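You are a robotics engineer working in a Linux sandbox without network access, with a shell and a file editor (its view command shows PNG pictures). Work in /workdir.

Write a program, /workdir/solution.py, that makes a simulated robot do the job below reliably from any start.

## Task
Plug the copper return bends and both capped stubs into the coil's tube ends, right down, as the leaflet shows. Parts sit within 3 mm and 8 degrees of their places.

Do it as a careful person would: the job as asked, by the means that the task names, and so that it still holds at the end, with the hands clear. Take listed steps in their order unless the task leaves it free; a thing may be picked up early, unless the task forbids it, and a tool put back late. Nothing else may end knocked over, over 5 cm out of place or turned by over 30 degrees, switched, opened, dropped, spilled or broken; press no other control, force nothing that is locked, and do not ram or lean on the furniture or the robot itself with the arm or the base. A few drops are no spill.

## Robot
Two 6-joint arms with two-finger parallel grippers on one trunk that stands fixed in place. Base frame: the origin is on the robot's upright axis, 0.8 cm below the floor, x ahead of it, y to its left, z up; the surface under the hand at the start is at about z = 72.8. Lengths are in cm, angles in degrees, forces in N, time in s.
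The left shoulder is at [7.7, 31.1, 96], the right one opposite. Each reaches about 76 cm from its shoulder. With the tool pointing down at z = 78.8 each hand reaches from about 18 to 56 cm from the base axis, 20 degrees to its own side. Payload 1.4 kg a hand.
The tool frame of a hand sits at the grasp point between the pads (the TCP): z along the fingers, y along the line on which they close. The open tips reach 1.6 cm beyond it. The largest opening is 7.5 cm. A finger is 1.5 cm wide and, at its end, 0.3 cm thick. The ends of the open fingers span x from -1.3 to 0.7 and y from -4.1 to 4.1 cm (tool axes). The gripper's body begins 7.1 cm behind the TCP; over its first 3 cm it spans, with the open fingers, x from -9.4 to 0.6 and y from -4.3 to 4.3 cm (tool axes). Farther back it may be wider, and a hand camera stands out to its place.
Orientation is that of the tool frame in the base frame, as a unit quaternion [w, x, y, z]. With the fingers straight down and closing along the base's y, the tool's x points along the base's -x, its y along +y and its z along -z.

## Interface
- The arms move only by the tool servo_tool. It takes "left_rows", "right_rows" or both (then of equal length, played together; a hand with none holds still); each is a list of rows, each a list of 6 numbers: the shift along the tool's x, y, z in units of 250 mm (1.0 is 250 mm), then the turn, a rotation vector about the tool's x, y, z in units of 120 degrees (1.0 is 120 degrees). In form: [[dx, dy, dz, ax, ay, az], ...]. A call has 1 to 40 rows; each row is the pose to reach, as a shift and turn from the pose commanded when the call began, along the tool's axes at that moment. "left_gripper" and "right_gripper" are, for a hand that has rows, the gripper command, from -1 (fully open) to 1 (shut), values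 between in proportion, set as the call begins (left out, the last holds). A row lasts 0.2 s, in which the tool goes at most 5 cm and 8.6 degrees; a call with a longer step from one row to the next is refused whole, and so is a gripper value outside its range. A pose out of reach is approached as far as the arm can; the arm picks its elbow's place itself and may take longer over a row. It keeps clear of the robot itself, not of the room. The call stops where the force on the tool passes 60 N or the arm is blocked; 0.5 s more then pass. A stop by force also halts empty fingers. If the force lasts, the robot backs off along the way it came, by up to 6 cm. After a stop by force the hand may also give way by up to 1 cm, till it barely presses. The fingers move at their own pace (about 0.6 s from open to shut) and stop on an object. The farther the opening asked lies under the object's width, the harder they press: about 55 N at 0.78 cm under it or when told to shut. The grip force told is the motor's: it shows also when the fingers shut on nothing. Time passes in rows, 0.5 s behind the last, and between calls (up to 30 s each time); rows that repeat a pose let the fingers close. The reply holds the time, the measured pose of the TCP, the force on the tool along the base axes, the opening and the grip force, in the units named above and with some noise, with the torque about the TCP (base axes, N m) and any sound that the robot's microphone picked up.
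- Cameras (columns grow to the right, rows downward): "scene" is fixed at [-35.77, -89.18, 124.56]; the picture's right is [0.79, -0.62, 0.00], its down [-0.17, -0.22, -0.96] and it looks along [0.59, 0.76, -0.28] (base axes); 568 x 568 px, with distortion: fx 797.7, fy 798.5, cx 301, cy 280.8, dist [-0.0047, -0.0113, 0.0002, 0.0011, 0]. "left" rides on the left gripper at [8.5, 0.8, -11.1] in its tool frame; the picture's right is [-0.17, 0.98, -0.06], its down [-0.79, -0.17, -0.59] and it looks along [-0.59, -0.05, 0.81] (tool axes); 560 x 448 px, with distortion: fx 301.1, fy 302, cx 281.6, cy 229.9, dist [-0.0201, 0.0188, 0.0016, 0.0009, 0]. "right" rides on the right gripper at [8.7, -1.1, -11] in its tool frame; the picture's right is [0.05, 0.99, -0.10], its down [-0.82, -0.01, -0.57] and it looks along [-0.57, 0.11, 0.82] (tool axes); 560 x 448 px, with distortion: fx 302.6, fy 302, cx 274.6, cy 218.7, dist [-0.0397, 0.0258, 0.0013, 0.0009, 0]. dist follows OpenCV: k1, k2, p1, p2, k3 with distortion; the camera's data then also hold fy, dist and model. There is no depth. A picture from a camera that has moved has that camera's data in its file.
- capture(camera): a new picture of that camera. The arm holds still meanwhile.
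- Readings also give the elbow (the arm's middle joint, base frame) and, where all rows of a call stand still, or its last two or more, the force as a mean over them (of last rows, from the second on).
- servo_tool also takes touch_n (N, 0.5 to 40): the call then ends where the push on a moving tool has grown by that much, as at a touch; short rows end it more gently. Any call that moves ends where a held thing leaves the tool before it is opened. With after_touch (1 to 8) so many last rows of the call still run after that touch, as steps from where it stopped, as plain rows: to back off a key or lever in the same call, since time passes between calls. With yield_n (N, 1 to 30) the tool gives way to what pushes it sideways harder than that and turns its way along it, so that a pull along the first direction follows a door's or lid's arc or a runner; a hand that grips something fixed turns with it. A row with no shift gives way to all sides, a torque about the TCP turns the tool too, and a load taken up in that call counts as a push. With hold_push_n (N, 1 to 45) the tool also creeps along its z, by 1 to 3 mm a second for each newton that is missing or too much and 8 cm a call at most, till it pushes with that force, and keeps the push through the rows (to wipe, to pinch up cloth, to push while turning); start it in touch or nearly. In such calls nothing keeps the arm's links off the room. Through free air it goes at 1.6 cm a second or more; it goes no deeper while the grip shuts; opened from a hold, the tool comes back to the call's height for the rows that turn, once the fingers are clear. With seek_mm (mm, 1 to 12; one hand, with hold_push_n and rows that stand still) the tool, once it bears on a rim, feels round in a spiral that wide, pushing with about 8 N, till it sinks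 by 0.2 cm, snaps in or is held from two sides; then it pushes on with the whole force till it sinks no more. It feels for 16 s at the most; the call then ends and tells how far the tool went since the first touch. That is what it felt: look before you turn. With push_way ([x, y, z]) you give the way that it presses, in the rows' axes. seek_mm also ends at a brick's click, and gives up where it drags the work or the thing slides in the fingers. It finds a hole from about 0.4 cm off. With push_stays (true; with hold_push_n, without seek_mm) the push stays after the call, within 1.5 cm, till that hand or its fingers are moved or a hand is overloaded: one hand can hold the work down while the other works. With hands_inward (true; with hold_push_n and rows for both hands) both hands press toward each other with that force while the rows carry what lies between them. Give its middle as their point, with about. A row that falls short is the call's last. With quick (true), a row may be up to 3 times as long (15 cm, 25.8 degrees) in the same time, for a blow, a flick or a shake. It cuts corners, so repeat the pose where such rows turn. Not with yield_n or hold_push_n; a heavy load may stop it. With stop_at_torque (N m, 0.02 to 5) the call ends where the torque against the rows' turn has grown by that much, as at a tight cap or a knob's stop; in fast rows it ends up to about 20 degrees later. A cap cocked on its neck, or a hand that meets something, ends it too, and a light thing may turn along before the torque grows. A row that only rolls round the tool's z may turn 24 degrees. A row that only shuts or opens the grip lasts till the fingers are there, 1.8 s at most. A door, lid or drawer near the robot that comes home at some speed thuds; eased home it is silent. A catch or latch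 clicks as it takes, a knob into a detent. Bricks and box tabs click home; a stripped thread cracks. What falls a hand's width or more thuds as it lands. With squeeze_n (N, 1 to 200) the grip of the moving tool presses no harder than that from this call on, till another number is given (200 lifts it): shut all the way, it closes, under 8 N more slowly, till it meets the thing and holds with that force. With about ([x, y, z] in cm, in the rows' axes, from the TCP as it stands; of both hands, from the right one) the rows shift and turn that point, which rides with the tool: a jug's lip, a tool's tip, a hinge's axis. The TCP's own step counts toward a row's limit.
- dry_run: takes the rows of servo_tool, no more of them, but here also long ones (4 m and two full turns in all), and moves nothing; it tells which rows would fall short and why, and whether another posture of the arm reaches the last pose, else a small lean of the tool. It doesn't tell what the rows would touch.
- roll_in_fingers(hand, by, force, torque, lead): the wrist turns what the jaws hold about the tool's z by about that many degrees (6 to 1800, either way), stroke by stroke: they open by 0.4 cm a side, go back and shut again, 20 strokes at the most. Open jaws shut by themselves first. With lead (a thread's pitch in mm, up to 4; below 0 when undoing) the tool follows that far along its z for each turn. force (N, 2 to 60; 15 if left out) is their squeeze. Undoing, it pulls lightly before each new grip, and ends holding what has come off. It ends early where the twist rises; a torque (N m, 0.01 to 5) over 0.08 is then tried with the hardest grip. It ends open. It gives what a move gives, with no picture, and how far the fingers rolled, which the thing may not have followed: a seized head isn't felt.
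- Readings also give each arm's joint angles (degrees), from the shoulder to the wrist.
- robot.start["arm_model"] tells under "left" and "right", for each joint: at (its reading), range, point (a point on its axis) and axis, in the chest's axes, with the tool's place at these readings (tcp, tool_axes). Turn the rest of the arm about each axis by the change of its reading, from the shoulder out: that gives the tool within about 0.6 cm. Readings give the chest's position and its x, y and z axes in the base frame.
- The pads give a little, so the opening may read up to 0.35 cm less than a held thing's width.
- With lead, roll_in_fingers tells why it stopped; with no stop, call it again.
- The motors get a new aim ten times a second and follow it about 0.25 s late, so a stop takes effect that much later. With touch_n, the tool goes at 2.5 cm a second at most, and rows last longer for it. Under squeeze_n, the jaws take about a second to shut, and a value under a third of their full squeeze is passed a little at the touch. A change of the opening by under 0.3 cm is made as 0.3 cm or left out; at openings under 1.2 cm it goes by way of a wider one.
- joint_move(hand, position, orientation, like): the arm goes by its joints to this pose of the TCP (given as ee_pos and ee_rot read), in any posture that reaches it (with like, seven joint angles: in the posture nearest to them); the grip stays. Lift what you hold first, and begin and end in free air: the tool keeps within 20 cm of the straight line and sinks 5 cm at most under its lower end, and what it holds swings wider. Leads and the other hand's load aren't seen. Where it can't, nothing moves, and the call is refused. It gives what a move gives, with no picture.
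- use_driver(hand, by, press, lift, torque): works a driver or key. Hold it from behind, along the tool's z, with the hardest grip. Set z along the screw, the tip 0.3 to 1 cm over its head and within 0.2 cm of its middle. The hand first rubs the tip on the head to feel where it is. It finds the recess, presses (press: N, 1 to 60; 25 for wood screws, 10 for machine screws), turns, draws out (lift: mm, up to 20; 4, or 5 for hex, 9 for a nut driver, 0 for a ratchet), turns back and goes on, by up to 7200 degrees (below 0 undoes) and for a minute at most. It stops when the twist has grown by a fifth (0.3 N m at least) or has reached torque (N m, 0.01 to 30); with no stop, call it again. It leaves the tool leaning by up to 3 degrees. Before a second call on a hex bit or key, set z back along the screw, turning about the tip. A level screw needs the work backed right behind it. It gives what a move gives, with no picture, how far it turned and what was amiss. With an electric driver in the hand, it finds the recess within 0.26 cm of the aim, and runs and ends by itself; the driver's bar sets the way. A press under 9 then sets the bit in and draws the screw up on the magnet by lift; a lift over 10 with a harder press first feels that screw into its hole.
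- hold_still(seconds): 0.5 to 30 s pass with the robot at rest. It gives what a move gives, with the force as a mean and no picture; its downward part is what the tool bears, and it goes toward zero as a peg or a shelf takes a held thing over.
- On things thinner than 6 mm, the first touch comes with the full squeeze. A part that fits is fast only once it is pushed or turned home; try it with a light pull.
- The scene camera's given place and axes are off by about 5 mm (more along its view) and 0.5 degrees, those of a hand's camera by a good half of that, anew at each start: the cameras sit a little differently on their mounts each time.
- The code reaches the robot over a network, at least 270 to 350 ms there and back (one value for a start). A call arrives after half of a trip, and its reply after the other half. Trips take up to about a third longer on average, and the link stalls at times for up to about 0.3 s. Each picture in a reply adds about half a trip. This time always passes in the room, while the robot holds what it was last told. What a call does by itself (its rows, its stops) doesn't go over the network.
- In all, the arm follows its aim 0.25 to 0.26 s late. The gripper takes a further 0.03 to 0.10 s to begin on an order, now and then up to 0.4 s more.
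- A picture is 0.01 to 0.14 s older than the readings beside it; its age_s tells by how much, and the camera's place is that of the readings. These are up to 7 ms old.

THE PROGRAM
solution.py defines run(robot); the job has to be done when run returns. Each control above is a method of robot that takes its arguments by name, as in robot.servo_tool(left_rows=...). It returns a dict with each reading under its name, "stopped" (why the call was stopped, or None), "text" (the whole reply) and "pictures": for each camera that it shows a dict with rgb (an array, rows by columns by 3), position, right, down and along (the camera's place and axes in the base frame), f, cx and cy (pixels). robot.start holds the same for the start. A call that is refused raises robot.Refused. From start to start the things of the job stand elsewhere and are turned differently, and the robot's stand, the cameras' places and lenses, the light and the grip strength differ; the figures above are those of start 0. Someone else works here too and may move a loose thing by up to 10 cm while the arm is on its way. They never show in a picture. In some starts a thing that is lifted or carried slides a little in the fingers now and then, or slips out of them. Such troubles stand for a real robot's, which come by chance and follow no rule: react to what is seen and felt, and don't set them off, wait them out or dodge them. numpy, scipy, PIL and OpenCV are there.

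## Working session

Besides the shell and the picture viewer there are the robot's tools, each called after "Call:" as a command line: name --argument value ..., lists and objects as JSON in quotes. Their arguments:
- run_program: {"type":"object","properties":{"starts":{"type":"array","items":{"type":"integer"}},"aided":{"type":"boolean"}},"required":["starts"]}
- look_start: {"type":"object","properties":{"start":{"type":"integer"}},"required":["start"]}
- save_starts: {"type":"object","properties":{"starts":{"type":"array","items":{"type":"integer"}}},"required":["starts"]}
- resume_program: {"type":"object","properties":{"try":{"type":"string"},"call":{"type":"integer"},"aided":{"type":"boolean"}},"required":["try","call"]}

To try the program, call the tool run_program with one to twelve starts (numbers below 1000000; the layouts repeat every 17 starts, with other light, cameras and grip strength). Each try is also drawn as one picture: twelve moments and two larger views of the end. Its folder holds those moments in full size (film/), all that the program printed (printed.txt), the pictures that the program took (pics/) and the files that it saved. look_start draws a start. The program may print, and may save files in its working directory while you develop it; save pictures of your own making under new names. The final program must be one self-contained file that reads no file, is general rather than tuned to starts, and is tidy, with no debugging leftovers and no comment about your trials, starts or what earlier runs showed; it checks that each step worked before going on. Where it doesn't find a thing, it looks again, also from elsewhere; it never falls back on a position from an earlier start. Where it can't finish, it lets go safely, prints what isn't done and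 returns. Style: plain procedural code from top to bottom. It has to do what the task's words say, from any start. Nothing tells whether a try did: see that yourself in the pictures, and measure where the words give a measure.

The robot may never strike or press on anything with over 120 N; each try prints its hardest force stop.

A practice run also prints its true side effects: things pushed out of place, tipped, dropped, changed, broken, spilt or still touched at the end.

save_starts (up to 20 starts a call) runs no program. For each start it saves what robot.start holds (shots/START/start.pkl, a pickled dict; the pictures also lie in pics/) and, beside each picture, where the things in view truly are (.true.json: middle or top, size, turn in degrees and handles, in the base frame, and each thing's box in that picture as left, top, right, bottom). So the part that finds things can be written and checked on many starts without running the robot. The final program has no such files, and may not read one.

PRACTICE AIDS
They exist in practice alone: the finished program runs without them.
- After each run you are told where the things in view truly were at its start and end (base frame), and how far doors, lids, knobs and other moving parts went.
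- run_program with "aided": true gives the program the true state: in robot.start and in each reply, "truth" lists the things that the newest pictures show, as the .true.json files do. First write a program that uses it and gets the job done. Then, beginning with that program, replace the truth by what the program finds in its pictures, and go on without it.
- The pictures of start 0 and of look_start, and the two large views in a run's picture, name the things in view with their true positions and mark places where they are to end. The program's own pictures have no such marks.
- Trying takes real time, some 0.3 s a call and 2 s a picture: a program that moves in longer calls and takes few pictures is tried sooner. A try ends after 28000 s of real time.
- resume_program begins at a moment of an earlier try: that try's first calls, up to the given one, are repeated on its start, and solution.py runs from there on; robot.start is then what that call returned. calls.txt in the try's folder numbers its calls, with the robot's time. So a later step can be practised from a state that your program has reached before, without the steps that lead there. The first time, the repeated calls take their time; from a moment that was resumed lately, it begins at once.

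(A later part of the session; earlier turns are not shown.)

```bash
cd /workdir && cat src/c_motion.py src/d_survey.py
```

```text
# ---------------------------------------------------------------- keeping clear

def placed_balls(pose, balls):
    return np.c_[carry(pose, balls[:, :3]), balls[:, 3]]


def hand_balls(opening):
    fingers = FINGER_BALLS + [0, opening / 2, 0, 0]
    return np.vstack([fingers, fingers * [1, -1, 1, 1], BODY_BALLS])


def link_balls(arm, joints):
    """Balls that fill the arm from its foot to the wrist."""
    points, errors = forward(arm, joints)[2], arm["errors"]
    points = np.vstack([points[:1], np.linspace(*points[1:3], 6)[:-1], np.linspace(*points[2:4], 5), points[4:]])
    return np.c_[(points - errors[:3]) @ spin(np.radians(errors[3:6])) / errors[6], np.full(len(points), 4.5)]


def shoulder(arm):
    return link_balls(arm, arm["joints"])[0, :3]


def thing_balls(things):
    return np.vstack([placed_balls(thing["pose"], SHAPES[thing["kind"]]["balls"][::2]) for thing in things])


def held_pose(arm):
    return tool_pose(arm) @ arm["held"]["pose"]


def load_balls(arm):
    """The hand with what it holds, in the tool's frame."""
    return np.vstack([hand_balls(arm["opening"])] + ([thing_balls([arm["held"]])] if arm["held"] else []))


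def all_but(job, part=None):
    return [thing for thing in job["loose"] + job["seated"] if thing is not part]


def open_seats(job):
    return [seat for seat in job["seats"] if not any(seat is taken for taken in job["seated"])]


def on_coil(part):
    return part["pose"][2, 3] > -4


def arm_balls(arm, joints):
    return np.vstack([placed_balls(tool_at(arm, joints), load_balls(arm)), link_balls(arm, joints)])


def padded(balls):
    """The room that one arm leaves round the other."""
    return balls * [1, 1, 1, 1.45] + [0, 0, 0, 1.3]


def obstacles(job, arm):
    """Balls that fill the tube ends, the parts and the other arm."""
    other = arm["partner"]
    return np.vstack([thing_balls([CUPS] + all_but(job)), padded(arm_balls(other, other["joints"]))])


def free_space(arm, balls, others):
    """Each ball's distance from the bench, the coil, the leaflet, the tools behind, the robot's stand and others."""
    points, (x, y, z) = balls[:, :3], balls[:, :3].T
    outside = np.maximum(BOXES[:, 0] - points[:, None], points[:, None] - BOXES[:, 1])
    base = carry(to_base(arm["errors"], np.eye(4)), points * arm["errors"][6])
    return np.min([(norm(np.maximum(outside, 0), axis=2) + np.minimum(outside.max(2), 0)).min(1), z - BENCH,
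                   np.max([(5.7 + 0.5 * (z - BENCH) - x) * 0.89, y - 10, -36 - y, z - BENCH - 27], 0),
                   np.maximum(8 - x, z - BENCH - 4), np.max([2.5 - x, y + 36, z - BENCH - 3.5], 0),
                   np.minimum(np.maximum(base[:, 0] - 15, base[:, 2] - 90), base[:, 0] - 5),
                   (cdist(points, others[:, :3]) - others[:, 3]).min(1)], 0) - balls[:, 3]


def link_room(arm, joints, hand, others):
    """How far the forearm is from all things, and the hand's balls from the upper arm."""
    links = link_balls(arm, joints)
    return min(free_space(arm, links[7:], others).min(), (cdist(links[:5, :3], hand[:, :3]) - hand[:, 3]).min() - 4.5)


def clearance(arm, joints, others):
    """How far the arm is from all things and, when it carries a part, from leaving the bench."""
    tool = tool_at(arm, joints)
    hand = placed_balls(tool, load_balls(arm))
    return min(free_space(arm, hand, others).min(), link_room(arm, joints, hand, others),
               tool[0, 3] - BENCH_EDGE if arm["held"] else np.inf)


def sweep(arm, start, goal, step):
    """Evenly spaced joint angles after start up to goal; no part of the hand goes much over step between two."""
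    poses = [forward(arm, joints)[0] for joints in np.linspace(start, goal, 7)]
    longest = 6 * max(max(norm(d[:3]), 24 * norm(d[3:])) for d in map(gap, poses[1:], poses))
    return list(np.linspace(start, goal, int(longest / step) + 2)[1:])


def passable(arm, start, goal, others):
    """Whether the way between two postures keeps clear; near its ends it may be as tight as they are."""
    ends = [(tool_at(arm, q)[:3, 3], clearance(arm, q, others) - 0.3) for q in (start, goal)]
    for joints in sweep(arm, start, goal, 1.8)[:-1]:
        place = tool_at(arm, joints)[:3, 3]
        if clearance(arm, joints, others) < min([2.0] + [room + 0.08 * norm(place - end) for end, room in ends]):
            return False
    return True


def way_points(arm, start, goal):
    """Postures worth trying on the way: above both ends, and scattered between them."""
    found = [start + share * (goal - start) + RANDOM.normal([0, -0.25, -0.1, 0.1, 0, 0], 0.3)
             for share in RANDOM.uniform(-0.1, 1.1, 60)]
    for joints, height, pull in product((start, goal), (4, 10, 17, 23), (0, 4, 9, -4)):
        pose = tool_at(arm, joints)
        inward = unit((shoulder(arm) - pose[:3, 3]) * [1, 1, 0])
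        found.append(reach(arm, moved(pose, inward * pull + [0, 0, height]), joints))
    return [joints for joints in found if joints is not None and leeway(arm, joints) > 5]


def route(arm, goal, others):
    """The shortest chain of postures found that leads clear of everything to the goal; None if there is none."""
    stops = [arm["joints"], goal]
    if passable(arm, *stops, others):
        return stops
    stops += [joints for joints in way_points(arm, *stops) if clearance(arm, joints, others) > 2.3]
    places = np.array(stops) * [5, 5, 4, 2, 2, 1]
    lengths, tried = cdist(places, places) + 0.5, set()
    while len(tried) < 400:
        chain, onward = [0], dijkstra(lengths, indices=1, return_predecessors=True)[1]
        if onward[0] < 0:
            break
        while chain[-1] != 1:
            chain.append(onward[chain[-1]])
        for a, b in set(zip(chain, chain[1:])) - tried:
            tried.add((a, b))
            if not passable(arm, stops[a], stops[b], others):
                lengths[a, b] = lengths[b, a] = 0
                break
        else:
            return [stops[i] for i in chain]
    return None


# ---------------------------------------------------------------- moving

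def send(arm, commands, opening=None):
    """Sends joint commands as rows; gives why the call ended early, if it did."""
    side, origin = arm["side"], inv(forward(arm, arm["command"])[0])
    order = {side + "_rows": [(gap(origin @ forward(arm, c)[0], np.eye(4)) / ROW_UNITS).tolist() for c in commands]}
    if opening is not None:
        order[side + "_gripper"] = float(np.clip(1 - opening / 3.75, -1, 1))
    try:
        reply = arm["robot"].servo_tool(quick=True, **order)
    except arm["robot"].Refused as refusal:
        raise Setback(f"a move was refused: {refusal}")
    arm["command"] = commands[-1]
    note_reply(arm, reply)
    note_reply(arm["partner"], reply)
    return reply["stopped"] or ("out of reach" if "out of reach" in reply["text"] else None)


def anchor(arm):
    """Makes the commanded pose known again by a joint move to where the tool is."""
    pose = forward(arm, arm["joints"])[0]
    arm["command"], arm["adrift"] = arm["joints"], False
    try:
        note_reply(arm, arm["robot"].joint_move(
            hand=arm["side"], position=pose[:3, 3].tolist(), like=np.degrees(np.insert(arm["joints"], 2, 0)).tolist(),
            orientation=np.roll(Rotation.from_matrix(pose[:3, :3]).as_quat(), 1).tolist()))
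    except arm["robot"].Refused:
        arm["adrift"] = True


def play(arm, commands, opening=None):
    """Plays joint commands and sees that they ran and that a held part is still there."""
    trouble = send(arm, sweep(arm, arm["command"], commands[0], 9) + commands[1:], opening)
    if trouble:
        anchor(arm["partner"])
        anchor(arm)
    if arm["held"] and arm["opening"] < 0.45:
        arm["held"] = None
        raise Setback("the part slipped out of the fingers")
    return not trouble


def follow(arm, path, opening=None, rest=2):
    """Leads the joints along a path, with each command ahead by what the joint's friction holds back."""
    commands, before, last, way = [], arm["joints"], arm["joints"], np.zeros(6)
    for joints in path:
        going = np.abs(joints - last) > np.radians(0.12)
        way, last = np.where(going, np.sign(joints - last), way), np.where(going, joints, last)
        commands.append(joints + way * np.where(way > 0, *arm["friction"]))
    commands += commands[-1:] * rest
    if not all(play(arm, commands[first:first + 36], opening) for first in range(0, len(commands), 36)):
        return False
    if np.abs(arm["joints"] - path[-1]).max() > 0.15:
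        relax(arm)
        return False
    lag = np.clip((arm["command"] - arm["joints"]) * way, 0.4 * FRICTION, 1.8 * FRICTION)
    telling = np.array([way > 0, way < 0]) & ((arm["joints"] - before) * way > np.radians(0.8))
    arm["friction"] += 0.4 * (rest == 2) * telling * (lag - arm["friction"])
    return True


def travel(arm, goal, others, opening=None):
    """Goes to a posture round all obstacles."""
    if opening is not None and abs(opening - arm["opening"]) > 0.3:
        play(arm, [arm["command"]] * 3, opening)
    for _ in range(2):
        chain = None if goal is None else route(arm, goal, others)
        if chain is None:
            raise Setback("there is no clear way")
        path = []
        for a, b in zip(chain, chain[1:]):
            stretch = sweep(arm, a, b, 3.0)
            path += [(a + stretch[0]) / 2] + stretch[:-1] + [b - (b - a) / len(stretch) / 3, b]
        arrived = follow(arm, path, rest=3)
        if arm["adrift"]:
            anchor(arm["partner"])
            anchor(arm)
        if arrived:
            return
    raise Setback("the arm was held up")


def line(arm, pose, step):
    """Joint angles along the straight way to a pose, as far as the arm reaches."""
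    start, path, way = tool_at(arm, arm["joints"]), [arm["joints"]], gap(pose, tool_pose(arm))
    for share in np.linspace(0, 1, int(max(norm(way[:3]), 15 * norm(way[3:])) / step) + 2)[1:]:
        joints = reach(arm, moved(start, share * way), path[-1], min(1.5, leeway(arm, path[0]) - 0.3))
        if joints is None:
            break
        path.append(joints)
    return path[1:] or path


def glide(arm, pose, opening=None):
    if not follow(arm, line(arm, pose, 0.6), opening):
        raise Setback("the arm was held up")


def point_jacobian(arm, point):
    """How a point given in the tool's frame shifts, and how the tool turns, with each joint."""
    jacobian = coil_jacobian(arm, arm["joints"])
    jacobian[:3] += np.cross(jacobian[3:].T, tool_pose(arm)[:3, :3] @ point).T
    return jacobian


def trim(arm, rider, goal, weight, enough, flicks):
    """Brings a frame that rides on the tool to its goal by flicks of the joints that overcome friction by a hair."""
    for _ in range(flicks):
        jacobian = point_jacobian(arm, rider[:3, 3])
        slope, miss = weight @ jacobian, weight @ gap(goal, tool_pose(arm) @ rider)
        change = solve(slope.T @ slope + np.diag(RELUCTANCE) + 0.02 * np.outer(jacobian[2], jacobian[2]), slope.T @ miss)
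        change = np.clip(change, -0.04, 0.04) * (norm(slope, axis=0) * np.abs(change) > enough / 2.5)
        if norm(slope @ change) < enough:
            return
        calm, way, far = arm["joints"], np.sign(change), np.abs(change) > np.radians(0.7)
        last = calm + far * (change + way * np.where(way > 0, *arm["friction"]))
        flick = np.where(far, last, calm + 2.6 * change + way * np.where(way > 0, *arm["stiction"]))
        play(arm, [calm, flick] + [last] * (1 + far.any()))
        say("    trim", np.degrees(change), np.degrees(arm["joints"] - calm))
        short = np.clip(2 * (calm + change - arm["joints"]) * way, -0.005, 0.005) * ~far
        arm["stiction"] = np.clip(arm["stiction"] + short * [way > 0, way < 0], 0.6 * FRICTION, 2.8 * FRICTION)


def bow(arm, angle, rows=1):
    """Lowers the tool by the shoulder alone; what it meets on the way is only touched."""
    shares = [*np.linspace(0, 1, rows + 1)[1:], 1]
    play(arm, [arm["joints"] + np.eye(6)[1] * (share * angle + arm["friction"][0, 1]) for share in shares])


def wind_up(arm, force):
    """How far the soft joints have to be wound up to give the held part a force straight upward."""
    return point_jacobian(arm, carry(arm["held"]["pose"], [0, 0, APEX]))[2] / 100 * force / STIFFNESS


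def push(arm, force):
    """Presses the held part straight down."""
    command = line(arm, raised(tool_pose(arm), -0.2), 1)[-1] + wind_up(arm, -force)
    play(arm, [(command + arm["command"]) / 2] + [command] * 3)


def pull(arm):
    """Draws the held part out of its holes in short steps, each from where the last ended, so that it cannot jam."""
    heights, force = [tool_pose(arm)[2, 3]], 1.5
    while heights[-1] < heights[0] + SEAT and len(heights) < 9:
        follow(arm, [line(arm, raised(tool_pose(arm), 0.4), 1)[-1] + wind_up(arm, force)], rest=1)
        heights.append(tool_pose(arm)[2, 3])
        force += 3 * (heights[-1] < heights[-2] + 0.15)
    say("pull", np.diff(heights), force)


def relax(arm):
    play(arm, [(arm["joints"] + arm["command"]) / 2, arm["joints"]])


# ---------------------------------------------------------------- looking round

def park(job, arm):
    """Takes the hand aside, high over its own end of the bench."""
    goal = inverse(arm, frame(turn("z", 25 * arm["sign"]) @ turn("y", -10) @ DOWN, (30, 46 * arm["sign"], 100)))
    if norm(goal - arm["joints"]) > 0.2:
        travel(arm, goal, obstacles(job, arm))


def make_room(job, arm):
    """Parks the other arm; where this one hems it in, this one goes first."""
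    try:
        park(job, arm["partner"])
    except Setback:
        park(job, arm)
        park(job, arm["partner"])


def look_at(job, arm, aim, twist, slope, distance, swing=0, coming=()):
    """A picture of a place, taken as nearly as can be with the given twist, slope off the vertical and distance.

    The arm keeps clear of the other arm and of the postures that are coming for it.  None if there is no such view.
    """
    other, opened, away = arm["partner"], dict(arm, opening=7.5), aim - shoulder(arm)
    screen = np.vstack([arm_balls(other, joints) for joints in (other["joints"], *coming)])
    others, screen = np.vstack([obstacles(job, arm), padded(screen)]), screen[norm(screen[:, :3] - aim, axis=1) > 3.5]
    heading = np.degrees(np.arctan2(away[1], away[0])) + swing
    changes = product(range(-32, 33, 8), (0, -25, 25, -50, 50), (0, -15, 15, -30, 30), (0, 3, 6, 10))
    for more, twisted, swung, farther in sorted(changes, key=lambda c: np.abs(c) @ [1, 0.4, 0.8, 2.5]):
        line_of_sight = turn("z", heading + swung) @ turn("y", -min(slope + more, 80))
        rotation = line_of_sight @ turn("z", twist + twisted) @ DOWN @ turn("y", 22)
        eye = aim + line_of_sight[:, 2] * (distance + farther)
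        if (cdist(np.linspace(aim, eye, 30), screen[:, :3]) < screen[:, 3] + 0.6).any():
            continue
        joints = reach(arm, frame(rotation, eye - rotation @ arm["mount"][:3, 3]), margin=7.0)
        if joints is not None and clearance(opened, joints, others) > 2.5 and not hidden(eye, np.array([aim]))[0]:
            travel(arm, joints, others)
            if arm["opening"] < 7.2 and not arm["held"]:
                play(arm, [arm["command"]] * 3, 7.5)
            return snap(arm)
    return None


def learn(arm, seen):
    """Adds a sighting of the coil to the arm's calibration and drops any that disagrees with the rest."""
    arm["sightings"].append(seen)
    misses = calibrate(arm)
    if misses.max() > 4:
        say("drop", arm["side"], seen["share"], seen["count"], misses.argmax(), len(misses), misses.max())
        del arm["sightings"][misses.argmax()]
        calibrate(arm)
    if not arm["partner"]["sightings"]:
        arm["partner"]["errors"][:7] = arm["errors"][:7]


def find_coil(job, arm, view):
    """Finds the coil in a picture although the arm's errors are not well known yet, and learns from it."""
    guess, sure = search_coil(view), len(arm["sightings"]) >= 3
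    found = [sight_coil(arm, view, job["seated"])] if sure else []
    if guess is not None:
        offset = view["camera"] @ inv(guess)
        whole = sample(1 - view["hand"], project(view, guess, HOLES[[0, 15]] * 1.22)).min() > 0.5
        if not whole and not arm["sightings"]:      # the pattern may be a pitch off, so it only serves to aim better
            arm["errors"][:2] = to_base(arm["errors"], offset)[:2, 3]
            return False
        if sure or not whole:
            steps = np.vstack([HOLES - HOLES[3], HOLES - HOLES[11]])
            guess = moved(guess, steps[norm(steps - offset[:3, 3], axis=1).argmin()])
        found.append(sight_coil(arm, view, job["seated"], guess))
    if any(found):
        learn(arm, max(filter(None, found), key=lambda seen: seen["share"]))
    return any(found)


def measure_arm(job, arm):
    """Looks at the coil from several sides to learn where it is and how the arm and its camera are off."""
    arm["sightings"] = []
    for x, y in ((0, 3), (0, 4), (0, 15), (0, 2), (8, 5), (0, 6), (-6, -10), (0, 0)):
        views = [look_at(job, arm, (x, y * arm["sign"], 1), 20 * arm["sign"], 44 + x, 33)]
        if views[0] and find_coil(job, arm, views[0]):
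            break
    else:
        raise Setback("the coil was not found")
    for y, twist, slope, distance in COIL_VIEWS:
        view = look_at(job, arm, (0, y * arm["sign"], 0.1), twist * arm["sign"], slope, distance)
        if view:
            find_coil(job, arm, view)
            views.append(view)
    if len(arm["sightings"]) < 5:
        raise Setback("the coil was not seen well enough")
    sight_fingers(arm, views)
    calibrate(arm)
    say("errors", arm["side"], len(arm["sightings"]), arm["errors"], arm["fingers_seen"], gap(arm["mount"], arm["told_mount"])[:3])


def track_coil(job, arm, view):
    """Finds the coil in the newest picture; if it has been shifted, both arms' calibrations move along with it."""
    things = job["seated"] + [dict(other["held"], pose=held_pose(other)) for other in job["arms"] if other["held"]]
    view["hand"], guess = with_partner(arm, view), slide_to_coil(view, job["seated"])
    slid, seen = sight_coil(arm, dict(view), things, guess), sight_coil(arm, dict(view), things)
    if slid and (not seen or slid["share"] > seen["share"] + 0.03):
        seen = slid
    if not seen:
        return False
    view["camera"], reckoned = seen["tool"] @ seen["mount"], tool_at(arm, view["joints"], view["play"])
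    x, y, _, _, _, yaw = gap(seen["tool"] @ inv(reckoned), np.eye(4))
    say("track", arm["side"], x, y, np.degrees(yaw), seen["share"], seen is slid)
    if norm([x, y, 15 * yaw]) > 0.45:
        for each in job["arms"]:
            for sighting in each["sightings"]:
                sighting["tool"] = frame(turn("z", np.degrees(yaw)), (x, y, 0)) @ sighting["tool"]
            if each["sightings"]:
                calibrate(each)
    return True


def coil_views(job, arm):
    """Pictures of the coil.  An arm that has not been measured, or no longer finds the coil, is measured first."""
    make_room(job, arm)
    for measured in (len(arm["sightings"]) >= 5, False):
        if not measured:
            measure_arm(job, arm)
        looks = (look_at(job, arm, (0, y * arm["sign"], 1), 0, 55, 28, swing * arm["sign"])
                 for y, swing in ((6, -10), (3, 25)))
        views = [view for view in looks if view and track_coil(job, arm, view)]
        if views:
            return views
    raise Setback("the coil was not found")


def scan(job, arm, looks):
    """Pictures of places on the arm's own side; the coil, where it shows, refines the arm's calibration."""
    make_room(job, arm)
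    views, sign = [], arm["sign"]
    for x, y, twist, slope, swing in looks + RANDOM.normal(0, [0.5, 0.5, 4, 2, 4], np.shape(looks)):
        view = look_at(job, arm, (x, y * sign, -11), twist * sign, slope, 27, swing * sign)
        seen = view and sight_coil(arm, view, job["seated"])
        if seen and seen["count"] > 120:
            learn(arm, seen)
        views += [view] if view else []
    for view in views:
        view["camera"] = tool_at(arm, view["joints"], view["play"]) @ camera_mount(arm)
        say(view.update(side=arm["side"]))
    return views
```

```bash
cd /workdir && cat src/e_parts.py src/f_plan.py
```

```text
# ---------------------------------------------------------------- finding the loose parts

def evidence(views, points):
    """How coppery, yellow and blue each point looks in the pictures that show it."""
    total, shown = np.zeros(points.shape), np.full(points.shape[:-1], 0.5)
    for view in views:
        tones = np.clip((view["tones"] - np.float32([0.6, 0.45, 0.15])) * 2.5, 0, 1)
        tones = cv2.GaussianBlur(cv2.morphologyEx(tones, cv2.MORPH_CLOSE, np.ones((5, 5), np.uint8)), (0, 0), 2)
        pixels = project(view, view["camera"], points)
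        visible = sample(1 - view["hand"], pixels) > 0.5
        visible[visible] = ~hidden(view["camera"][:3, 3], points[visible])
        total[visible] += sample(tones, pixels[visible])
        shown += visible
    return total / shown[..., None]


def probes(kind, rest):
    """Points in and round a part, each with a colour and with how much that colour there speaks for the part."""
    if kind == "bend":
        inside, around = ([(0, radius * np.cos(a), LEG + radius * np.sin(a)) for a in np.radians(angles)]
                          for radius, angles in ((PITCH / 2, (90, 8, 35, 62, 118, 145, 172)), (3.6, (0, 35, 145, 180))))
        inside += [(0, y, 0.45) for y in (-PITCH / 2, PITCH / 2) if rest[2, 2] < 0.5]
        return np.array([(*p, COPPER, 1 / len(inside)) for p in inside] + [(*p, COPPER, -0.17) for p in around])
    cap = PROFILES[kind][-1][4]
    return np.array([(0, 0, 6.3, cap, 0.7)] + [(0, 0, z, COPPER, 0.15) for z in (1.8, 2.8, 3.8)] +
                    [(*point, cap, -0.1) for point in ring(np.array([0, 0, 6.3]), [0, 0, 1], 1.9, 6)[0]])


def resting(kind, rotation):
    return frame(rotation, (0, 0, -(SHAPES[kind]["hulls"] @ rotation[2]).min()))


def rests(kind):
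    """The poses in which a part may stand or lie on the level 0, flat or across an edge."""
    leans = [(0, 0), (0, 90), (14, 0), (0, 78), (0, 102), (12, 90), (-12, 90)] if kind == "bend" else [(0, 0), (0, 85)]
    return [resting(kind, turn("z", yaw) @ turn("x", x) @ turn("y", y)) for x, y in leans
            for yaw in range(0, 360 if x or y else 180 if kind == "bend" else 1, 12)]


def oddness(pose):
    """A small penalty for standing on top of a rack, for lying and for leaning."""
    return 0.05 * (pose[2, 3] > RACK - 0.2) + 0.03 * (pose[2, 2] < 0.5) + 0.05 * (np.abs(pose[2, :3]).max() < 0.995)


def guess_parts(views):
    """Kinds and poses of parts that the colours suggest, the likeliest first."""
    cell, guesses = 0.3, []
    grid = np.stack(np.meshgrid(*map(np.arange, (-21, -48, BENCH), (10, 48, RACK + 7), [cell] * 3), indexing="ij"), -1)
    colours = np.concatenate([evidence(views, slab) for slab in np.array_split(grid, 6)])
    colours = np.pad(colours, [(0, 20), (0, 20), (0, 20), (0, 0)])
    for kind in GRIP_HEIGHT:
        for rest, level in product(rests(kind), LEVELS):
            probe = probes(kind, rest)
            pose, colour = moved(rest, [*-carry(rest, probe[0, :3])[:2], level]), np.int32(probe[:, 3])
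            x, y, z = np.int32(np.round((carry(pose, probe[:, :3]) - [0, 0, BENCH]) / cell)).T
            i, j = np.nonzero((colours[:-20, :-20, z[0], colour[0]] > 0.4) & (grid[:, :, 0, 0] > BENCH_EDGE))
            scores = colours[i[:, None] + x, j[:, None] + y, z, colour] @ probe[:, 4] - oddness(pose)
            guesses += [(scores[k], kind, moved(pose, [*grid[i[k], j[k], 0, :2], 0]))
                        for k in np.flatnonzero(scores > 0.33)]
    return sorted(guesses, key=lambda guess: -guess[0])


def ground(points, boxes, margin):
    inside = (points[:, None, :2] > boxes[:, 0, :2] - margin) & (points[:, None, :2] < boxes[:, 1, :2] + margin)
    return np.where(inside.all(2), boxes[:, 1, 2], BENCH).max(1)


def unrest(kind, pose):
    """How far a part in this pose would float or be sunk.  Upright parts stand in the racks' holes, on the board."""
    own, boxes = SHAPES[kind]["hulls"].reshape(-1, 3), BOXES[2:4 if pose[2, 2] > 0.5 else None]
    points = carry(pose, own)
    gaps = points[:, 2] - ground(points, boxes, 0.35)
    return max(0, gaps[own[:, 1] > 0].min(), gaps[own[:, 1] < 0].min(), (ground(points, boxes, -0.45) - points[:, 2]).max())


def fit_resting(views, kind, pose, things):
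    """Fits a part without changing its lean and sets it on the ground; gives its pose and a mark."""
    pose = sight_part(views, kind, pose, spread(0.4, (0.02, 0.02, 5)), things, slack=2.5)[0]
    drops = np.array(LEVELS) - carry(pose, SHAPES[kind]["hulls"])[..., 2].min()
    cost, drop = min((0.2 * abs(drop) + 0.19 * unrest(kind, raised(pose, drop)), drop) for drop in drops)
    pose, share = sight_part(views, kind, raised(pose, drop), spread((0.3, 0.3, 0.002), (0.02, 0.02, 4)), things, slack=2.5)
    return pose, share - 0.7 * cost - oddness(pose)


def find_parts(views, known):
    """The parts that the pictures show besides the known ones."""
    tried, fitted, found = np.full((1, 3), 99.0), [], []
    for score, kind, pose in guess_parts(views):
        middle = carry(pose, [0, 0, 1.2 if kind == "bend" else 6.3])
        apart = norm(tried - middle, axis=1)
        if len(tried) < 160 and apart.min() > 0.65 and (apart < 2.5).sum() < 5:
            tried = np.vstack([tried, middle])
            showing = [view for view in views if len(silhouette(view, kind, inv(pose) @ view["camera"], 0)[0]) >= 16]
            pose, mark = fit_resting(showing, kind, pose, known) if len(showing) > 1 else (pose, 0)
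            say("guess", kind, score, carry(pose, [0, 0, 1.85]), mark)
            if mark > 0.55:
                fitted.append((mark + 0.6 * score + (kind != "bend"), kind, pose, showing))
    for score, kind, pose, showing in sorted(fitted, key=lambda entry: -entry[0]):
        things = known + found
        own, taken = (np.array([cover(view, some) for view in showing]) for some in ([dict(kind=kind, pose=pose)], things))
        if (own * taken).sum() < 0.4 * own.sum():
            leans = [(0, 0), (14, 0), (-14, 0)] if pose[2, 2] > 0.5 else [(0, 0), (0, 12), (0, -12)]
            trials = [pose @ frame(place=(0, 0, LEG)) @ frame(turn("x", x) @ turn("y", y)) @ frame(place=(0, 0, -LEG))
                      for x, y in leans[:3 if kind == "bend" else 1]]
            pose, mark = max((fit_resting(showing, kind, trial, things) for trial in trials), key=lambda fit: fit[1])
            found.append(dict(kind=kind, pose=pose, doubt=30 * max(0, 0.7 - mark)))
            say(found[-1].update(share=mark))
    return found


def find_on_coil(views, seat, known):
    """The part that has been left on the tube ends near a seat, if there is one."""
    pose, share = sight_part(views, seat["kind"], raised(seat["pose"], 0.3), spread((1.5, 2, 0.8), 50), known, 160)
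    part = dict(kind=seat["kind"], pose=pose, doubt=0)
    own = np.array([cover(view, [part]) for view in views])
    unexplained = np.array([(view["tones"][..., COPPER] > 0.5) & (cover(view, [CUPS, *known]) == 0) for view in views])
    say("on coil", pose[:3, 3], pose[2, 2], share, float((own * unexplained).sum() / own.sum()), keep("coil", seat["kind"], views, pose))
    return [part] if share > 0.65 and (own * unexplained).sum() > 0.35 * own.sum() else []


def missing(job):
    """Whether the job needs more parts of some kind than are known."""
    known, needed = [thing["kind"] for thing in all_but(job)], [kind for kind, _ in STEPS]
    return any(known.count(kind) < needed.count(kind) for kind in needed)


# ---------------------------------------------------------------- choosing parts and grips

def make_grip(kind, pitch, inset, cost, roll=0, along=0):
    """The tool's pose in the part's frame.

    The tool is pitched about its closing line, rolled about the tube and led along the arc by these angles;
    the part lies by inset behind the fingertips.
    """
    rotation, centre = turn("y", roll) @ turn("z", 90) @ DOWN @ turn("y", -pitch), frame(place=(0, 0, LEG))
    contact = FINGER[2] * [1, 0, 1] - inset * np.array([0.55, 0, 0.83])
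    pose = centre @ frame(turn("x", along)) @ inv(centre) @ frame(rotation, [0, 0, GRIP_HEIGHT[kind]] - rotation @ contact)
    return dict(pose=pose, cost=cost, name=(roll, pitch, along, round(inset, 1)))


def bend_grips():
    grips = []
    for pitch, sign in product(range(-18, 58, 15), (1, -1)):
        slant, cost = np.cos(np.radians(pitch - 33)), ((pitch - 12) / 30) ** 2
        grips += [make_grip("bend", pitch, (1.35 - roll / 160) / slant, cost + roll / 25, sign * roll)
                  for roll in (0, 24, 36, 48, 60, 75)[sign < 0:]]
        cost += 4 * (pitch < 10)
        grips += [make_grip("bend", pitch, depth / slant, cost + extra + abs(along) / 50, sign * roll, along)
                  for roll, depth, extra in ((90, 0.5, 4), (79, 0.35, 7)) for along in (0, 22, -22, 44, -44, 62, -62)]
    return grips


def stub_grips(kind):
    """Deep grips from above, shallow ones that reach farther, and grips from the side for a stub that lies."""
    kinds = ((range(-8, 70, 8), 1.45, 0), (range(16, 57, 8), 0.55, 3), ([72, 80, 88, 96, *range(-128, -70, 8)], 0.8, 0))
    return [make_grip(kind, pitch, inset, extra + min(((pitch - 16) / 30) ** 2, 6))
            for pitches, inset, extra in kinds for pitch in pitches]


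GRIPS = dict(bend=bend_grips(), yellow=stub_grips("yellow"), blue=stub_grips("blue"))


def alike(kind, pose):
    """The poses in which a part looks the same."""
    return [pose @ frame(turn("z", angle)) for angle in range(0, 360, 180 if kind == "bend" else 15)]


def seat_of(step):
    kind, holes = step
    along = HOLES[holes[0]] - HOLES[holes[-1]]
    return dict(kind=kind, holes=holes, pose=frame(turn("z", np.degrees(np.arctan2(-along[0], along[1]))),
                                                   HOLES[list(holes)].mean(0) - [0, 0, SEAT]))


def strain(arm, tool, kind, others, lift, tight=False):
    """How hard it is to hold a part with the tool there, to draw back from it and to lift it; inf if impossible.

    A plan keeps margins for the part's shifting in the fingers; once it is held, things may be tight.
    """
    if tool[2, 2] > (0.4 if tight else 0.1):
        return np.inf
    balls, room, postures = hand_balls(WIDTH[kind] + GAPE), np.inf, [None]
    for distance in (0, 1.5, 4):
        free = free_space(arm, placed_balls(backed(tool, distance), balls), others)
        room = min(room, (free - (0.04 if tight else 0.075) * norm(balls[:, :3], axis=1)).min() + 0.2 + 0.3 * tight)
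        if room < 0:
            return np.inf
    for pose in (tool, backed(tool, 2 if tight else 4), raised(tool, lift)):
        joints = reach(arm, pose, postures[-1], 2.5 if tight else 6)
        if joints is None or link_room(arm, joints, placed_balls(pose, balls), others) < (-0.1 if tight else 0.8):
            return np.inf
        postures.append(joints)
    inward = max(0, postures[1][0] * arm["axes"][0, 2] * -arm["sign"])
    sight = carry(tool, np.linspace(arm["mount"][:3, 3], (0, 0, 1), 14))
    blind = (cdist(sight, others[:, :3]) < others[:, 3] + 1.0).any()
    stiff = sum(reach(arm, frame(turn(axis, angle) @ tool[:3, :3], tool[:3, 3]), postures[1], 3) is None
                for axis, angle in product("xyz", (-10, 10)))
    limit = min(leeway(arm, joints) for joints in postures[1:])
    return 0.35 / (room + 0.15) + 25 / limit + inward ** 2 + 3 * blind + 1.5 * stiff


def holds(job, thing, round_it, lift):
    """The strain of each arm with each grip on a part or seat; tight grips count only where there are no others.

    It is noted on the thing, along with the like pose that suits each of them best.
    """
    kind, poses, others = thing["kind"], alike(thing["kind"], thing["pose"]), thing_balls([CUPS] + round_it)
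    for tight in (False, True):
        if "holds" not in thing:
            table = np.array([[[strain(arm, pose @ grip["pose"], kind, others, lift, tight) for pose in poses]
                               for grip in GRIPS[kind]] for arm in job["arms"]])
            if tight or table.min() < np.inf:
                thing["holds"], thing["likes"] = table.min(2) + 10 * tight, np.array(poses)[table.argmin(2)]
    return thing["holds"]


def pick_holds(job, part):
    return holds(job, part, all_but(job, part), LIFT) + [grip["cost"] for grip in GRIPS[part["kind"]]]


def seat_holds(job, seat):
    return holds(job, seat, job["seats"][:STEPS.index((seat["kind"], seat["holes"]))] + job["seated"], HOVER)


def choose(job, chance):
    """The arm, the part, its like pose and the grip for the next seat, such that the later seats get parts too.

    Some chance varies the choice.  Also tells whether that grip serves at the seat or has to be changed on the way.
    """
    kind = open_seats(job)[0]["kind"]
    parts = [part for part in job["loose"] if part["kind"] == kind]
    parts = list(filter(on_coil, parts)) or parts
    if not parts:
        raise Setback("no part for the next place was found")
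    picks = np.array([pick_holds(job, part) + part["doubt"] for part in parts])
    picks += chance * RANDOM.random(picks.shape)
    seats = np.array([seat_holds(job, seat) for seat in open_seats(job) if seat["kind"] == kind])
    costs = picks + np.minimum(seats, 60)[:, None]
    best = np.minimum(costs.min((2, 3)), 100)
    best[0] += 1000 * (best[0] == 100)
    rows, columns = linear_sum_assignment(best[:len(parts)])
    if best[0, columns[0]] > 100:
        raise Setback("no part can be gripped")
    side, grip = np.unravel_index(costs[0, columns[0]].argmin(), seats[0].shape)
    part = parts[columns[0]]
    say("PLAN", len(job["seated"]), kind, job["arms"][side]["side"], part["pose"][:3, 3].round(), round(part["pose"][2, 2], 1), GRIPS[kind][grip]["name"], picks[columns[0], side, grip] - GRIPS[kind][grip]["cost"], seats[0, side, grip])
    return job["arms"][side], part, part["likes"][side, grip], GRIPS[kind][grip]["pose"], seats[0, side, grip] < 60
```

```bash
cd /workdir && cat src/g_handle.py src/h_run.py; cat dev/faults.py dev/build.sh dev/devlog.py
```

```text
# ---------------------------------------------------------------- picking up and putting down

def set_loose(job, parts, changed):
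    """Replaces the list of loose parts; the grips on those near the change have to be thought over."""
    job["loose"] = parts
    for part in parts:
        if norm(gap(part["pose"], changed["pose"])[:3]) < 14:
            part.pop("holds", None)


def let_go(arm, kind):
    """Takes the load off the arm, opens the fingers a little and draws them back."""
    arm["held"] = None
    play(arm, [arm["joints"]] * 3, WIDTH[kind] + GAPE)
    glide(arm, backed(tool_pose(arm), 4))


def sight_loose(job, arm, part, pose, width):
    """A loose part's pose, corrected across the line of sight by a new picture; None if it is not seen near there."""
    view, kind, others = snap(arm), part["kind"], all_but(job, part)
    eye = view["camera"][:3, 3]
    ray = carry(pose, [0, 0, 2]) - eye
    nearer = [other for other in others if norm(carry(other["pose"], [0, 0, 2]) - eye) < norm(ray)]
    view["hand"] = np.maximum(view["hand"], cv2.dilate(cover(view, nearer), np.ones((17, 17), np.uint8)))
    doubt = spread(width, 0.2)
    doubt[:3, :3] -= 0.998 * width ** 2 * np.outer(unit(ray), unit(ray))
    for tries, least in ((1, 0.7), (12, 0.45), (1, 0.45)):
        seen, share = sight_part([view], kind, pose, doubt, others, tries)
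        say("part", tries, deg(gap(seen, pose))[[0, 1, 2, 5]], share, keep("pick", kind, [view], seen))
        if share > least and norm(seen[:3, 3] - part["pose"][:3, 3]) < 0.9:
            return seen
    return None


def pick(job, arm, part, pose, grip):
    """Takes a part, looking at it again and again on the way in."""
    make_room(job, arm)
    kind, others = part["kind"], obstacles(job, arm)
    for distance in (10, 4, 1.8, 0):
        goal = reach(arm, backed(pose @ grip, distance), margin=3.0)
        if distance < 4:
            glide(arm, backed(pose @ grip, distance))
        elif distance == 4 or (goal is not None and clearance(dict(arm, opening=3.5), goal, others) > 2):
            travel(arm, goal, others, WIDTH[kind] + GAPE)
        else:
            continue
        seen = sight_loose(job, arm, part, pose, 0.3 if distance > 3 else 0.15)
        if seen is not None:
            pose = seen
        elif distance > 3:
            raise Setback("a part is not where it was seen")
    if pose[2, 2] > 0.5 or on_coil(part):
        axes = block_diag(*[(pose @ grip)[:3, :3].T] * 2)
        trim(arm, np.eye(4), pose @ grip, np.diag([0.6, 1, 0.3, 1, 1, 2]) @ axes, 0.14, 3)
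        relax(arm)
    else:                               # the fingertips have to reach the ground beside a lying part
        bow(arm, TOUCH)
        play(arm, [arm["joints"]] * 3, WIDTH[kind] + 0.45)
        bow(arm, 1.4 * TOUCH)
    play(arm, [arm["command"]] * 4, 0)
    say("grip", arm["opening"], deg(gap(inv(pose @ grip) @ tool_pose(arm), np.eye(4))))
    if abs(arm["opening"] - WIDTH[kind]) > 0.5:
        let_go(arm, kind)
        raise Setback("a grip missed its part")
    set_loose(job, [other for other in job["loose"] if other is not part], part)
    arm["held"], lifted = dict(kind=kind, pose=inv(grip)), raised(tool_pose(arm), LIFT)
    if pose[2, 2] > 0.5:
        pull(arm)
    glide(arm, lifted)


def spare_place(job, arm):
    """A free pose on the board for the held part, at best one from which it can be taken straight to its seat."""
    kind, others, options = arm["held"]["kind"], obstacles(job, arm), []
    steady = [pose for pose in rests(kind) if oddness(raised(pose, BOARD)) < 0.04]
    for trial in range(2500):
        if trial < 1000:
            like = alike(kind, steady[RANDOM.integers(len(steady)) * (kind == "bend" or trial % 2)])
            pose = like[RANDOM.integers(len(like))]
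        elif len(options) < 3:          # the hand cannot set it down flat, so it may tip over the last bit
            tool = turn("z", RANDOM.uniform(0, 360)) @ turn("y", RANDOM.uniform(-30, 30)) @ DOWN
            pose = raised(resting(kind, tool @ arm["held"]["pose"][:3, :3]), trial / 1000 - 1)
        else:
            break
        part = dict(kind=kind, pose=moved(pose, [*RANDOM.uniform((-13, -16), (-7, 16)), BOARD]), doubt=0)
        balls = thing_balls([part])
        if cdist(balls[:, :3], others[:, :3]).min() > 3 and -13 < balls[:, 0].min() and balls[:, 0].max() < -6.5:
            cost = strain(arm, part["pose"] @ inv(arm["held"]["pose"]), kind, others, LIFT, tight=True)
            options += [(cost + 100 * oddness(part["pose"]) + abs(balls[:, 0].mean() + 9), part)] * bool(cost < np.inf)
    if not options:
        raise Setback("there is no place to put the part down")
    seat = seat_holds(job, open_seats(job)[0])
    options = sorted(options, key=lambda option: option[0])[:40:4]
    return min(options, key=lambda option: option[0] + min(60, (pick_holds(job, option[1]) + seat).min()))[1]


def lift_off(arm):
    """Takes the held part straight up from the tube ends, if it is down there."""
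    x, y, z = held_pose(arm)[:3, 3]
    if abs(x) < 5 and abs(y) < 17 and z < HOVER - SEAT - 1:
        lifted = raised(tool_pose(arm), HOVER - SEAT - z)
        if z < 0:
            pull(arm)
        glide(arm, lifted)


def put_down(job, arm):
    """Sets the held part down on the board."""
    lift_off(arm)
    make_room(job, arm)
    part = spare_place(job, arm)
    tool = part["pose"] @ inv(arm["held"]["pose"])
    say("PUT", part["pose"][:3, 3], part["pose"][2, 2])
    travel(arm, reach(arm, raised(tool, LIFT), margin=3.0), obstacles(job, arm))
    glide(arm, raised(tool, 0.15))
    bow(arm, TOUCH)
    relax(arm)
    set_loose(job, job["loose"] + [part], part)
    let_go(arm, part["kind"])


# ---------------------------------------------------------------- plugging in

def two_views(job, things):
    """A picture from each hand, located by the tube ends in it; one that shows too few of them counts for less."""
    views = [snap(arm) for arm in job["arms"]]
    for arm, view in zip(job["arms"], views):
        masked = dict(view, hand=with_partner(arm, view))
        seen = sight_coil(arm, masked, things)
        view["camera"], view["slack"] = masked["camera"], 0 if seen else 4
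        say(view.update(seen=seen and (round(float(seen["share"]), 2), seen["count"])))
    return [dict(view, hand=with_partner(arm, view)) for arm, view in zip(job["arms"], views)]


def sight_held(job, arm, anew=False):
    """Measures how the part sits in the fingers, anew or from how it sat before; tells whether it was made out."""
    kind, seated, axes = arm["held"]["kind"], job["seated"], block_diag(*[tool_pose(arm)[:3, :3]] * 2)
    views = two_views(job, seated + [dict(kind=kind, pose=held_pose(arm))])
    doubt = axes @ spread((0.5, 0.2, 0.5), (5, 10, 5)) @ axes.T if anew else spread(0.1, 1.5)
    pose, share = sight_part(views, kind, held_pose(arm), doubt, seated, 24 if anew else 1)
    if anew and share < 0.7:
        pose, share = sight_part(views, kind, pose, spread(0.8, 30), seated, 80)
    say("held", deg(gap(pose, held_pose(arm))), share, [v["seen"] for v in views], keep("held", kind, views, pose))
    made_out = share > (0.55 if anew else 0.3)
    if made_out:
        arm["held"]["pose"] = inv(tool_pose(arm)) @ pose
    return made_out


def seat_for(job, arm, seat):
    """That like pose of the seat which suits the grip as it is now; once over the seat, one that is little turned."""
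    others, poses, now = thing_balls([CUPS] + all_but(job)), alike(seat["kind"], seat["pose"]), held_pose(arm)
    costs = [strain(arm, pose @ inv(arm["held"]["pose"]), seat["kind"], others, LIFT, tight=True)
             + 8 * norm(gap(pose, now)[3:]) * (now[2, 3] > 0) for pose in poses]
    if min(costs) == np.inf:
        raise Setback("the part sits badly in the fingers")
    return poses[np.argmin(costs)]


def hover(job, arm, seat):
    """Holds the part over its seat and measures it there, helped by the other hand's camera; gives its goal."""
    goal, measured = seat_for(job, arm, seat), False
    for slope, swing in ((68, 0), (60, 20), (60, -20), (45, 30), (45, -30), (68, 0)):
        off, tool = gap(held_pose(arm), raised(goal, HOVER - 0.5)), goal @ inv(arm["held"]["pose"])
        above = [reach(arm, raised(tool, height), margin=2.4) for height in np.linspace(HOVER, LIFT, 3)]
        coming = [joints for joints in above + [reach(arm, backed(tool, back), margin=0) for back in (0, 4)]
                  if joints is not None]
        if norm(off[:3]) > 2.5 or norm(off[3:]) > 0.2:
            make_room(job, arm)
            travel(arm, coming[0], obstacles(job, arm))
        elif measured:
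            return goal
        view = look_at(job, arm["partner"], goal[:3, 3] + [0, 0, 3], 0, slope, 25, swing, coming[-2:])
        measured = view and track_coil(job, arm["partner"], view) and sight_held(job, arm, anew=True)
        goal = seat_for(job, arm, seat)
    raise Setback("the held part could not be measured")


def align(job, arm, goal):
    """Sets the part's ends on the line along which the shoulder will lower them onto the goal."""
    for _ in range(4):
        sight_held(job, arm)
        rider = arm["held"]["pose"]
        x, y, z = point_jacobian(arm, rider[:3, 3])[:3, 1]
        weight = block_diag([[1, 0, -x / z], [0, 1, -y / z]], [0, 0, PITCH / 2 * (arm["held"]["kind"] == "bend")])
        say("  off", weight @ gap(held_pose(arm), goal), deg(gap(held_pose(arm), goal))[2:5])
        if norm(weight @ gap(goal, held_pose(arm))) < 0.09:
            return
        trim(arm, rider, goal, weight, 0.055, 5)


def insert(job, arm, goal, nudge):
    """Lowers the part onto the tube ends and pushes it home; tells whether it went in."""
    glide(arm, raised(goal, SEAT + 0.9) @ inv(arm["held"]["pose"]))
    align(job, arm, moved(goal, [*nudge, SEAT]))
    bow(arm, (held_pose(arm)[2, 3] + 0.9) / -coil_jacobian(arm, arm["joints"])[2, 1], 5)
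    for force in (0, 8, 14, 21):
        if force:
            push(arm, force)
            relax(arm)
        sight_held(job, arm)
        off = gap(held_pose(arm), goal)
        say("  push", force, deg(off), true_off(arm, goal))
        if norm(off[:2]) > 0.7 or (off[2] > SEAT - 0.3 and (force or norm(off[:2]) > 0.25)):
            return False
        if force and off[2] < 0.18:
            break
    return True


def filled(job, seat, views):
    """Whether the pictures show a part that sits right down in a seat."""
    kind, things = seat["kind"], [other for other in job["seated"] if other is not seat]
    pose, share = sight_part(views, kind, seat["pose"], spread((0.05, 0.05, 0.3), 1.5), things, 6)
    say("  check", seat["holes"], share, deg(gap(pose, seat["pose"])), true_off(job["arms"][0], seat["pose"], kind), keep("check", kind, views, pose))
    return share > 0.65 and abs(pose[2, 3] + SEAT) < 0.3


def inspect(job):
    """Looks over the coil from both sides and notes anew which seats are filled; gives the pictures."""
    views = [view for arm in job["arms"] for view in coil_views(job, arm)]
    job["seated"] = [seat for seat in job["seated"] if filled(job, seat, views)]
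    while open_seats(job) and filled(job, open_seats(job)[0], views):
        job["seated"].append(open_seats(job)[0])
    return views


def plug(job, arm, seat):
    """Plugs the held part in, lets go of it and sees that it stays."""
    for nudge in ((0, 0), (0, 0), (0.16, 0), (-0.16, 0), (0, 0.16), (0, -0.16)):
        if insert(job, arm, hover(job, arm, seat), nudge):
            break
        lift_off(arm)
    else:
        raise Setback("the part would not go in")
    job["seated"].append(seat)
    let_go(arm, seat["kind"])
    if not filled(job, seat, two_views(job, job["seated"])):
        raise Setback("a part may not sit in its place")


# ---------------------------------------------------------------- the job

def survey(job):
    """Finds anew which seats are filled and where the loose parts lie, looking farther while some are missing."""
    overview, views = inspect(job), []
    for looks in (SIDE_VIEWS, WIDER_VIEWS):
        job["loose"] = []
        if not open_seats(job):
            return
        views += [view for arm in job["arms"][::-1] for view in scan(job, arm, looks)]
        for _ in range(2):
            job["loose"] += find_parts(views, all_but(job))
            say("FOUND", *[(p["kind"][0], p["pose"][:3, 3].round(1).tolist(), round(float(p["pose"][2, 2]), 2), round(float(p["share"]), 2)) for p in job["loose"]], keep_survey(job, views))
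            if not missing(job):
                return
    job["loose"] += find_on_coil(overview, open_seats(job)[0], all_but(job))


def work(job, chance):
    """Goes on with the job from whatever state it is in."""
    for arm in job["arms"]:
        if arm["held"]:
            put_down(job, arm)
    survey(job)
    regrips = 0
    while open_seats(job):
        arm, part, pose, grip, direct = choose(job, chance)
        pick(job, arm, part, pose, grip)
        if direct:
            plug(job, arm, open_seats(job)[0])
            chance = regrips = 0
        else:
            put_down(job, arm)
            regrips += 1
        if regrips > 3:
            raise Setback("no grip was found that serves at the seat")
    inspect(job)
    if open_seats(job):
        raise Setback("a part does not sit in its place")


def finish(job):
    """Sets down what is still held and takes the hands clear."""
    for arm in sorted(job["arms"], key=lambda arm: not arm["held"]):
        for action in (put_down, park):
            try:
                if arm["held"] or action is park:
                    action(job, arm)
            except Setback as trouble:
                print(f"The {arm['side']} hand is not clear: {trouble}.")


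def run(robot):
    left, right = make_arm(robot, "left"), make_arm(robot, "right")
    left["partner"], right["partner"] = right, left
    job = dict(arms=[left, right], loose=[], seated=[], seats=[seat_of(step) for step in STEPS])
    setbacks = []
    while len(setbacks) < 16 and setbacks.count(len(job["seated"])) < 6:
        try:
            work(job, 2 * max(0, setbacks.count(len(job["seated"])) - 0.5))
            break
        except Setback as trouble:
            print(f"Setback with {len(job['seated'])} parts in: {trouble}.")
            say("SETBACK", trouble)
            setbacks.append(len(job["seated"]))
    finish(job)
    for seat in open_seats(job):
        print(f"Not done: {NAMES[seat['kind']]} in tube ends {seat['holes']}.")
    print(f"{len(job['seated'])} of {len(STEPS)} parts are in place.")


# ---- practice only: drops parts on purpose to exercise the recovery
_follow, DROPS = follow, {}
def follow(arm, path, opening=None, rest=2):
    rng = DROPS.setdefault('rng', np.random.default_rng(int(abs(arm['tool'][0, 3]) * 1e4)))
    if arm['held'] and rest == 3 and len(path) > 8:
        kind = arm['held']['kind']; DROPS[kind] = DROPS.get(kind, 0) + 1
        when = DROPS.setdefault('when', dict(bend=rng.choice(np.arange(1, 9), 2, replace=False), **{rng.choice(['blue', 'yellow']): [1]}))
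        if DROPS[kind] in when.get(kind, []):
            k = max(1, min(len(path), int(len(path) * rng.uniform(0, 1.15))))
            _follow(arm, path[:k]); say('DROP', kind, k, len(path), held_pose(arm)[:3, 3])
            send(arm, [arm['command']] * 3, 4.0); play(arm, [arm['command']] * 4, 0)
    return _follow(arm, path, opening, rest)
_choose = choose
def choose(job, chance):
    r = _choose(job, chance); kind = r[1]['kind']
    if kind != 'bend' and kind not in DROPS.get('when', {}) and 'put' not in DROPS:
        DROPS['put'] = 1; return r[:4] + (False,)
    return r
#!/bin/bash
# build.sh [extra files]  -> dev solution ; build.sh final -> final solution
cd /workdir
if [ "$1" = final ]; then cat src/*.py | grep -v '^ *say(' > solution.py
else cat src/*.py "$@" dev/devlog.py > solution.py; fi
python3 -m py_compile solution.py && wc -l solution.py; rm -rf __pycache__


# ---- dev logging
import pickle, time, traceback, zlib
np.set_printoptions(precision=2, suppress=True, linewidth=200)
LOG, NOTE, TRUTH = [], [], {}
KEPT = []
def say(*a):
    a = [x for x in a if x is not None]
    if not a or a[0] == 'guess': return
    NOTE.append(f'[{len(LOG)-1}] ' + ' '.join('%.2f' % x if isinstance(x, float) else str(x) for x in a)); open('note.txt', 'a').write(NOTE[-1] + '\n')
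class Spy:
    def __init__(s, robot):
        s.r, s.start, s.Refused = robot, robot.start, robot.Refused
        LOG.append(('start', {}, robot.start, 0)); s.truth = robot.start.get('truth')
    def __getattr__(s, name):
        def call(**k):
            t = time.time()
            try: r = getattr(s.r, name)(**k)
            except s.Refused as e:
                LOG.append((name, k, str(e), 0)); say('REFUSED', name, e); raise
            LOG.append((name, k, dict(r, pictures={}), time.time() - t))
            s.truth = r.get('truth') or s.truth
            extra = [l for l in r['text'].split('\n') if not l.startswith(('left_', 'right_', 'time', 'chest', 'left joints', 'right joints', 'stop', 'head'))]
            if name != 'capture' and (r.get('stopped') or extra): say('TEXT', r.get('stopped'), extra)
            return r
        return call
_run = run
def run(robot):
    t = time.time(); c = time.process_time()
    try: _run(Spy(robot))
    except Exception: print(traceback.format_exc()[-900:])
    finally:
        for k in KEPT:
            for v in k[3]: v['rgb'] = cv2.imdecode(v['rgb'], 1)
        pickle.dump(KEPT, open('kept.pkl', 'wb')); pickle.dump([(n, k, r if isinstance(r, str) or n in ('start', 'capture') else dict(r, pictures={}), t) for n, k, r, t in LOG], open('log.pkl', 'wb')); open('note.txt', 'w').write('\n'.join(NOTE) + '\n')
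        print('calls', len(LOG), 'real', int(time.time() - t), 'cpu', int(time.process_time() - c))
def deg(g): return np.r_[g[:3],np.degrees(g[3:])]
def slim(v): return {k:v[k] for k in v if k not in('light','tones','hand')}
def tru(robot,name,near=None):
    T=[t for t in robot.truth if name in t['name']]
    if near is not None and T: T=[min(T,key=lambda t:norm(np.array(t['centre'])-near))]
    return T
def keep(tag,kind,views,pose): KEPT.append((len(LOG)-1,tag,kind,[dict(slim(v),hand=np.packbits(v['hand']>0),rgb=cv2.imencode('.png',v['rgb'])[1]) for v in views],pose))
def keep_survey(job,views):
    TRUTH['n']=TRUTH.get('n',-1)+1
    pickle.dump(([(v['side'],slim(v)) for v in views],{a['side']:{k:a[k] for k in a if k not in('robot','partner')} for a in job['arms']}),open('views%s.pkl'%(TRUTH['n'] or ''),'wb'))
def true_off(arm,goal,kind=None):
    rb=arm['robot'];kind=kind or arm['held']['kind']
    if not rb.truth or not tru(rb,'evap'): return None
    c=tru(rb,'evap')[0];sc=c['size'][0]/32.75;C=frame(turn('z',c['yaw']+90),np.r_[c['centre'][:2],c['foot_top_z'][1]]);mid=carry(goal,[0,0,1.85 if kind=='bend' else 3.47])
    t=tru(rb,kind,carry(C,sc*mid))
    return t and 'TRUE %s %s'%(carry(inv(C),t[0]['centre'])/sc-mid,t[0]['tilt'])
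```

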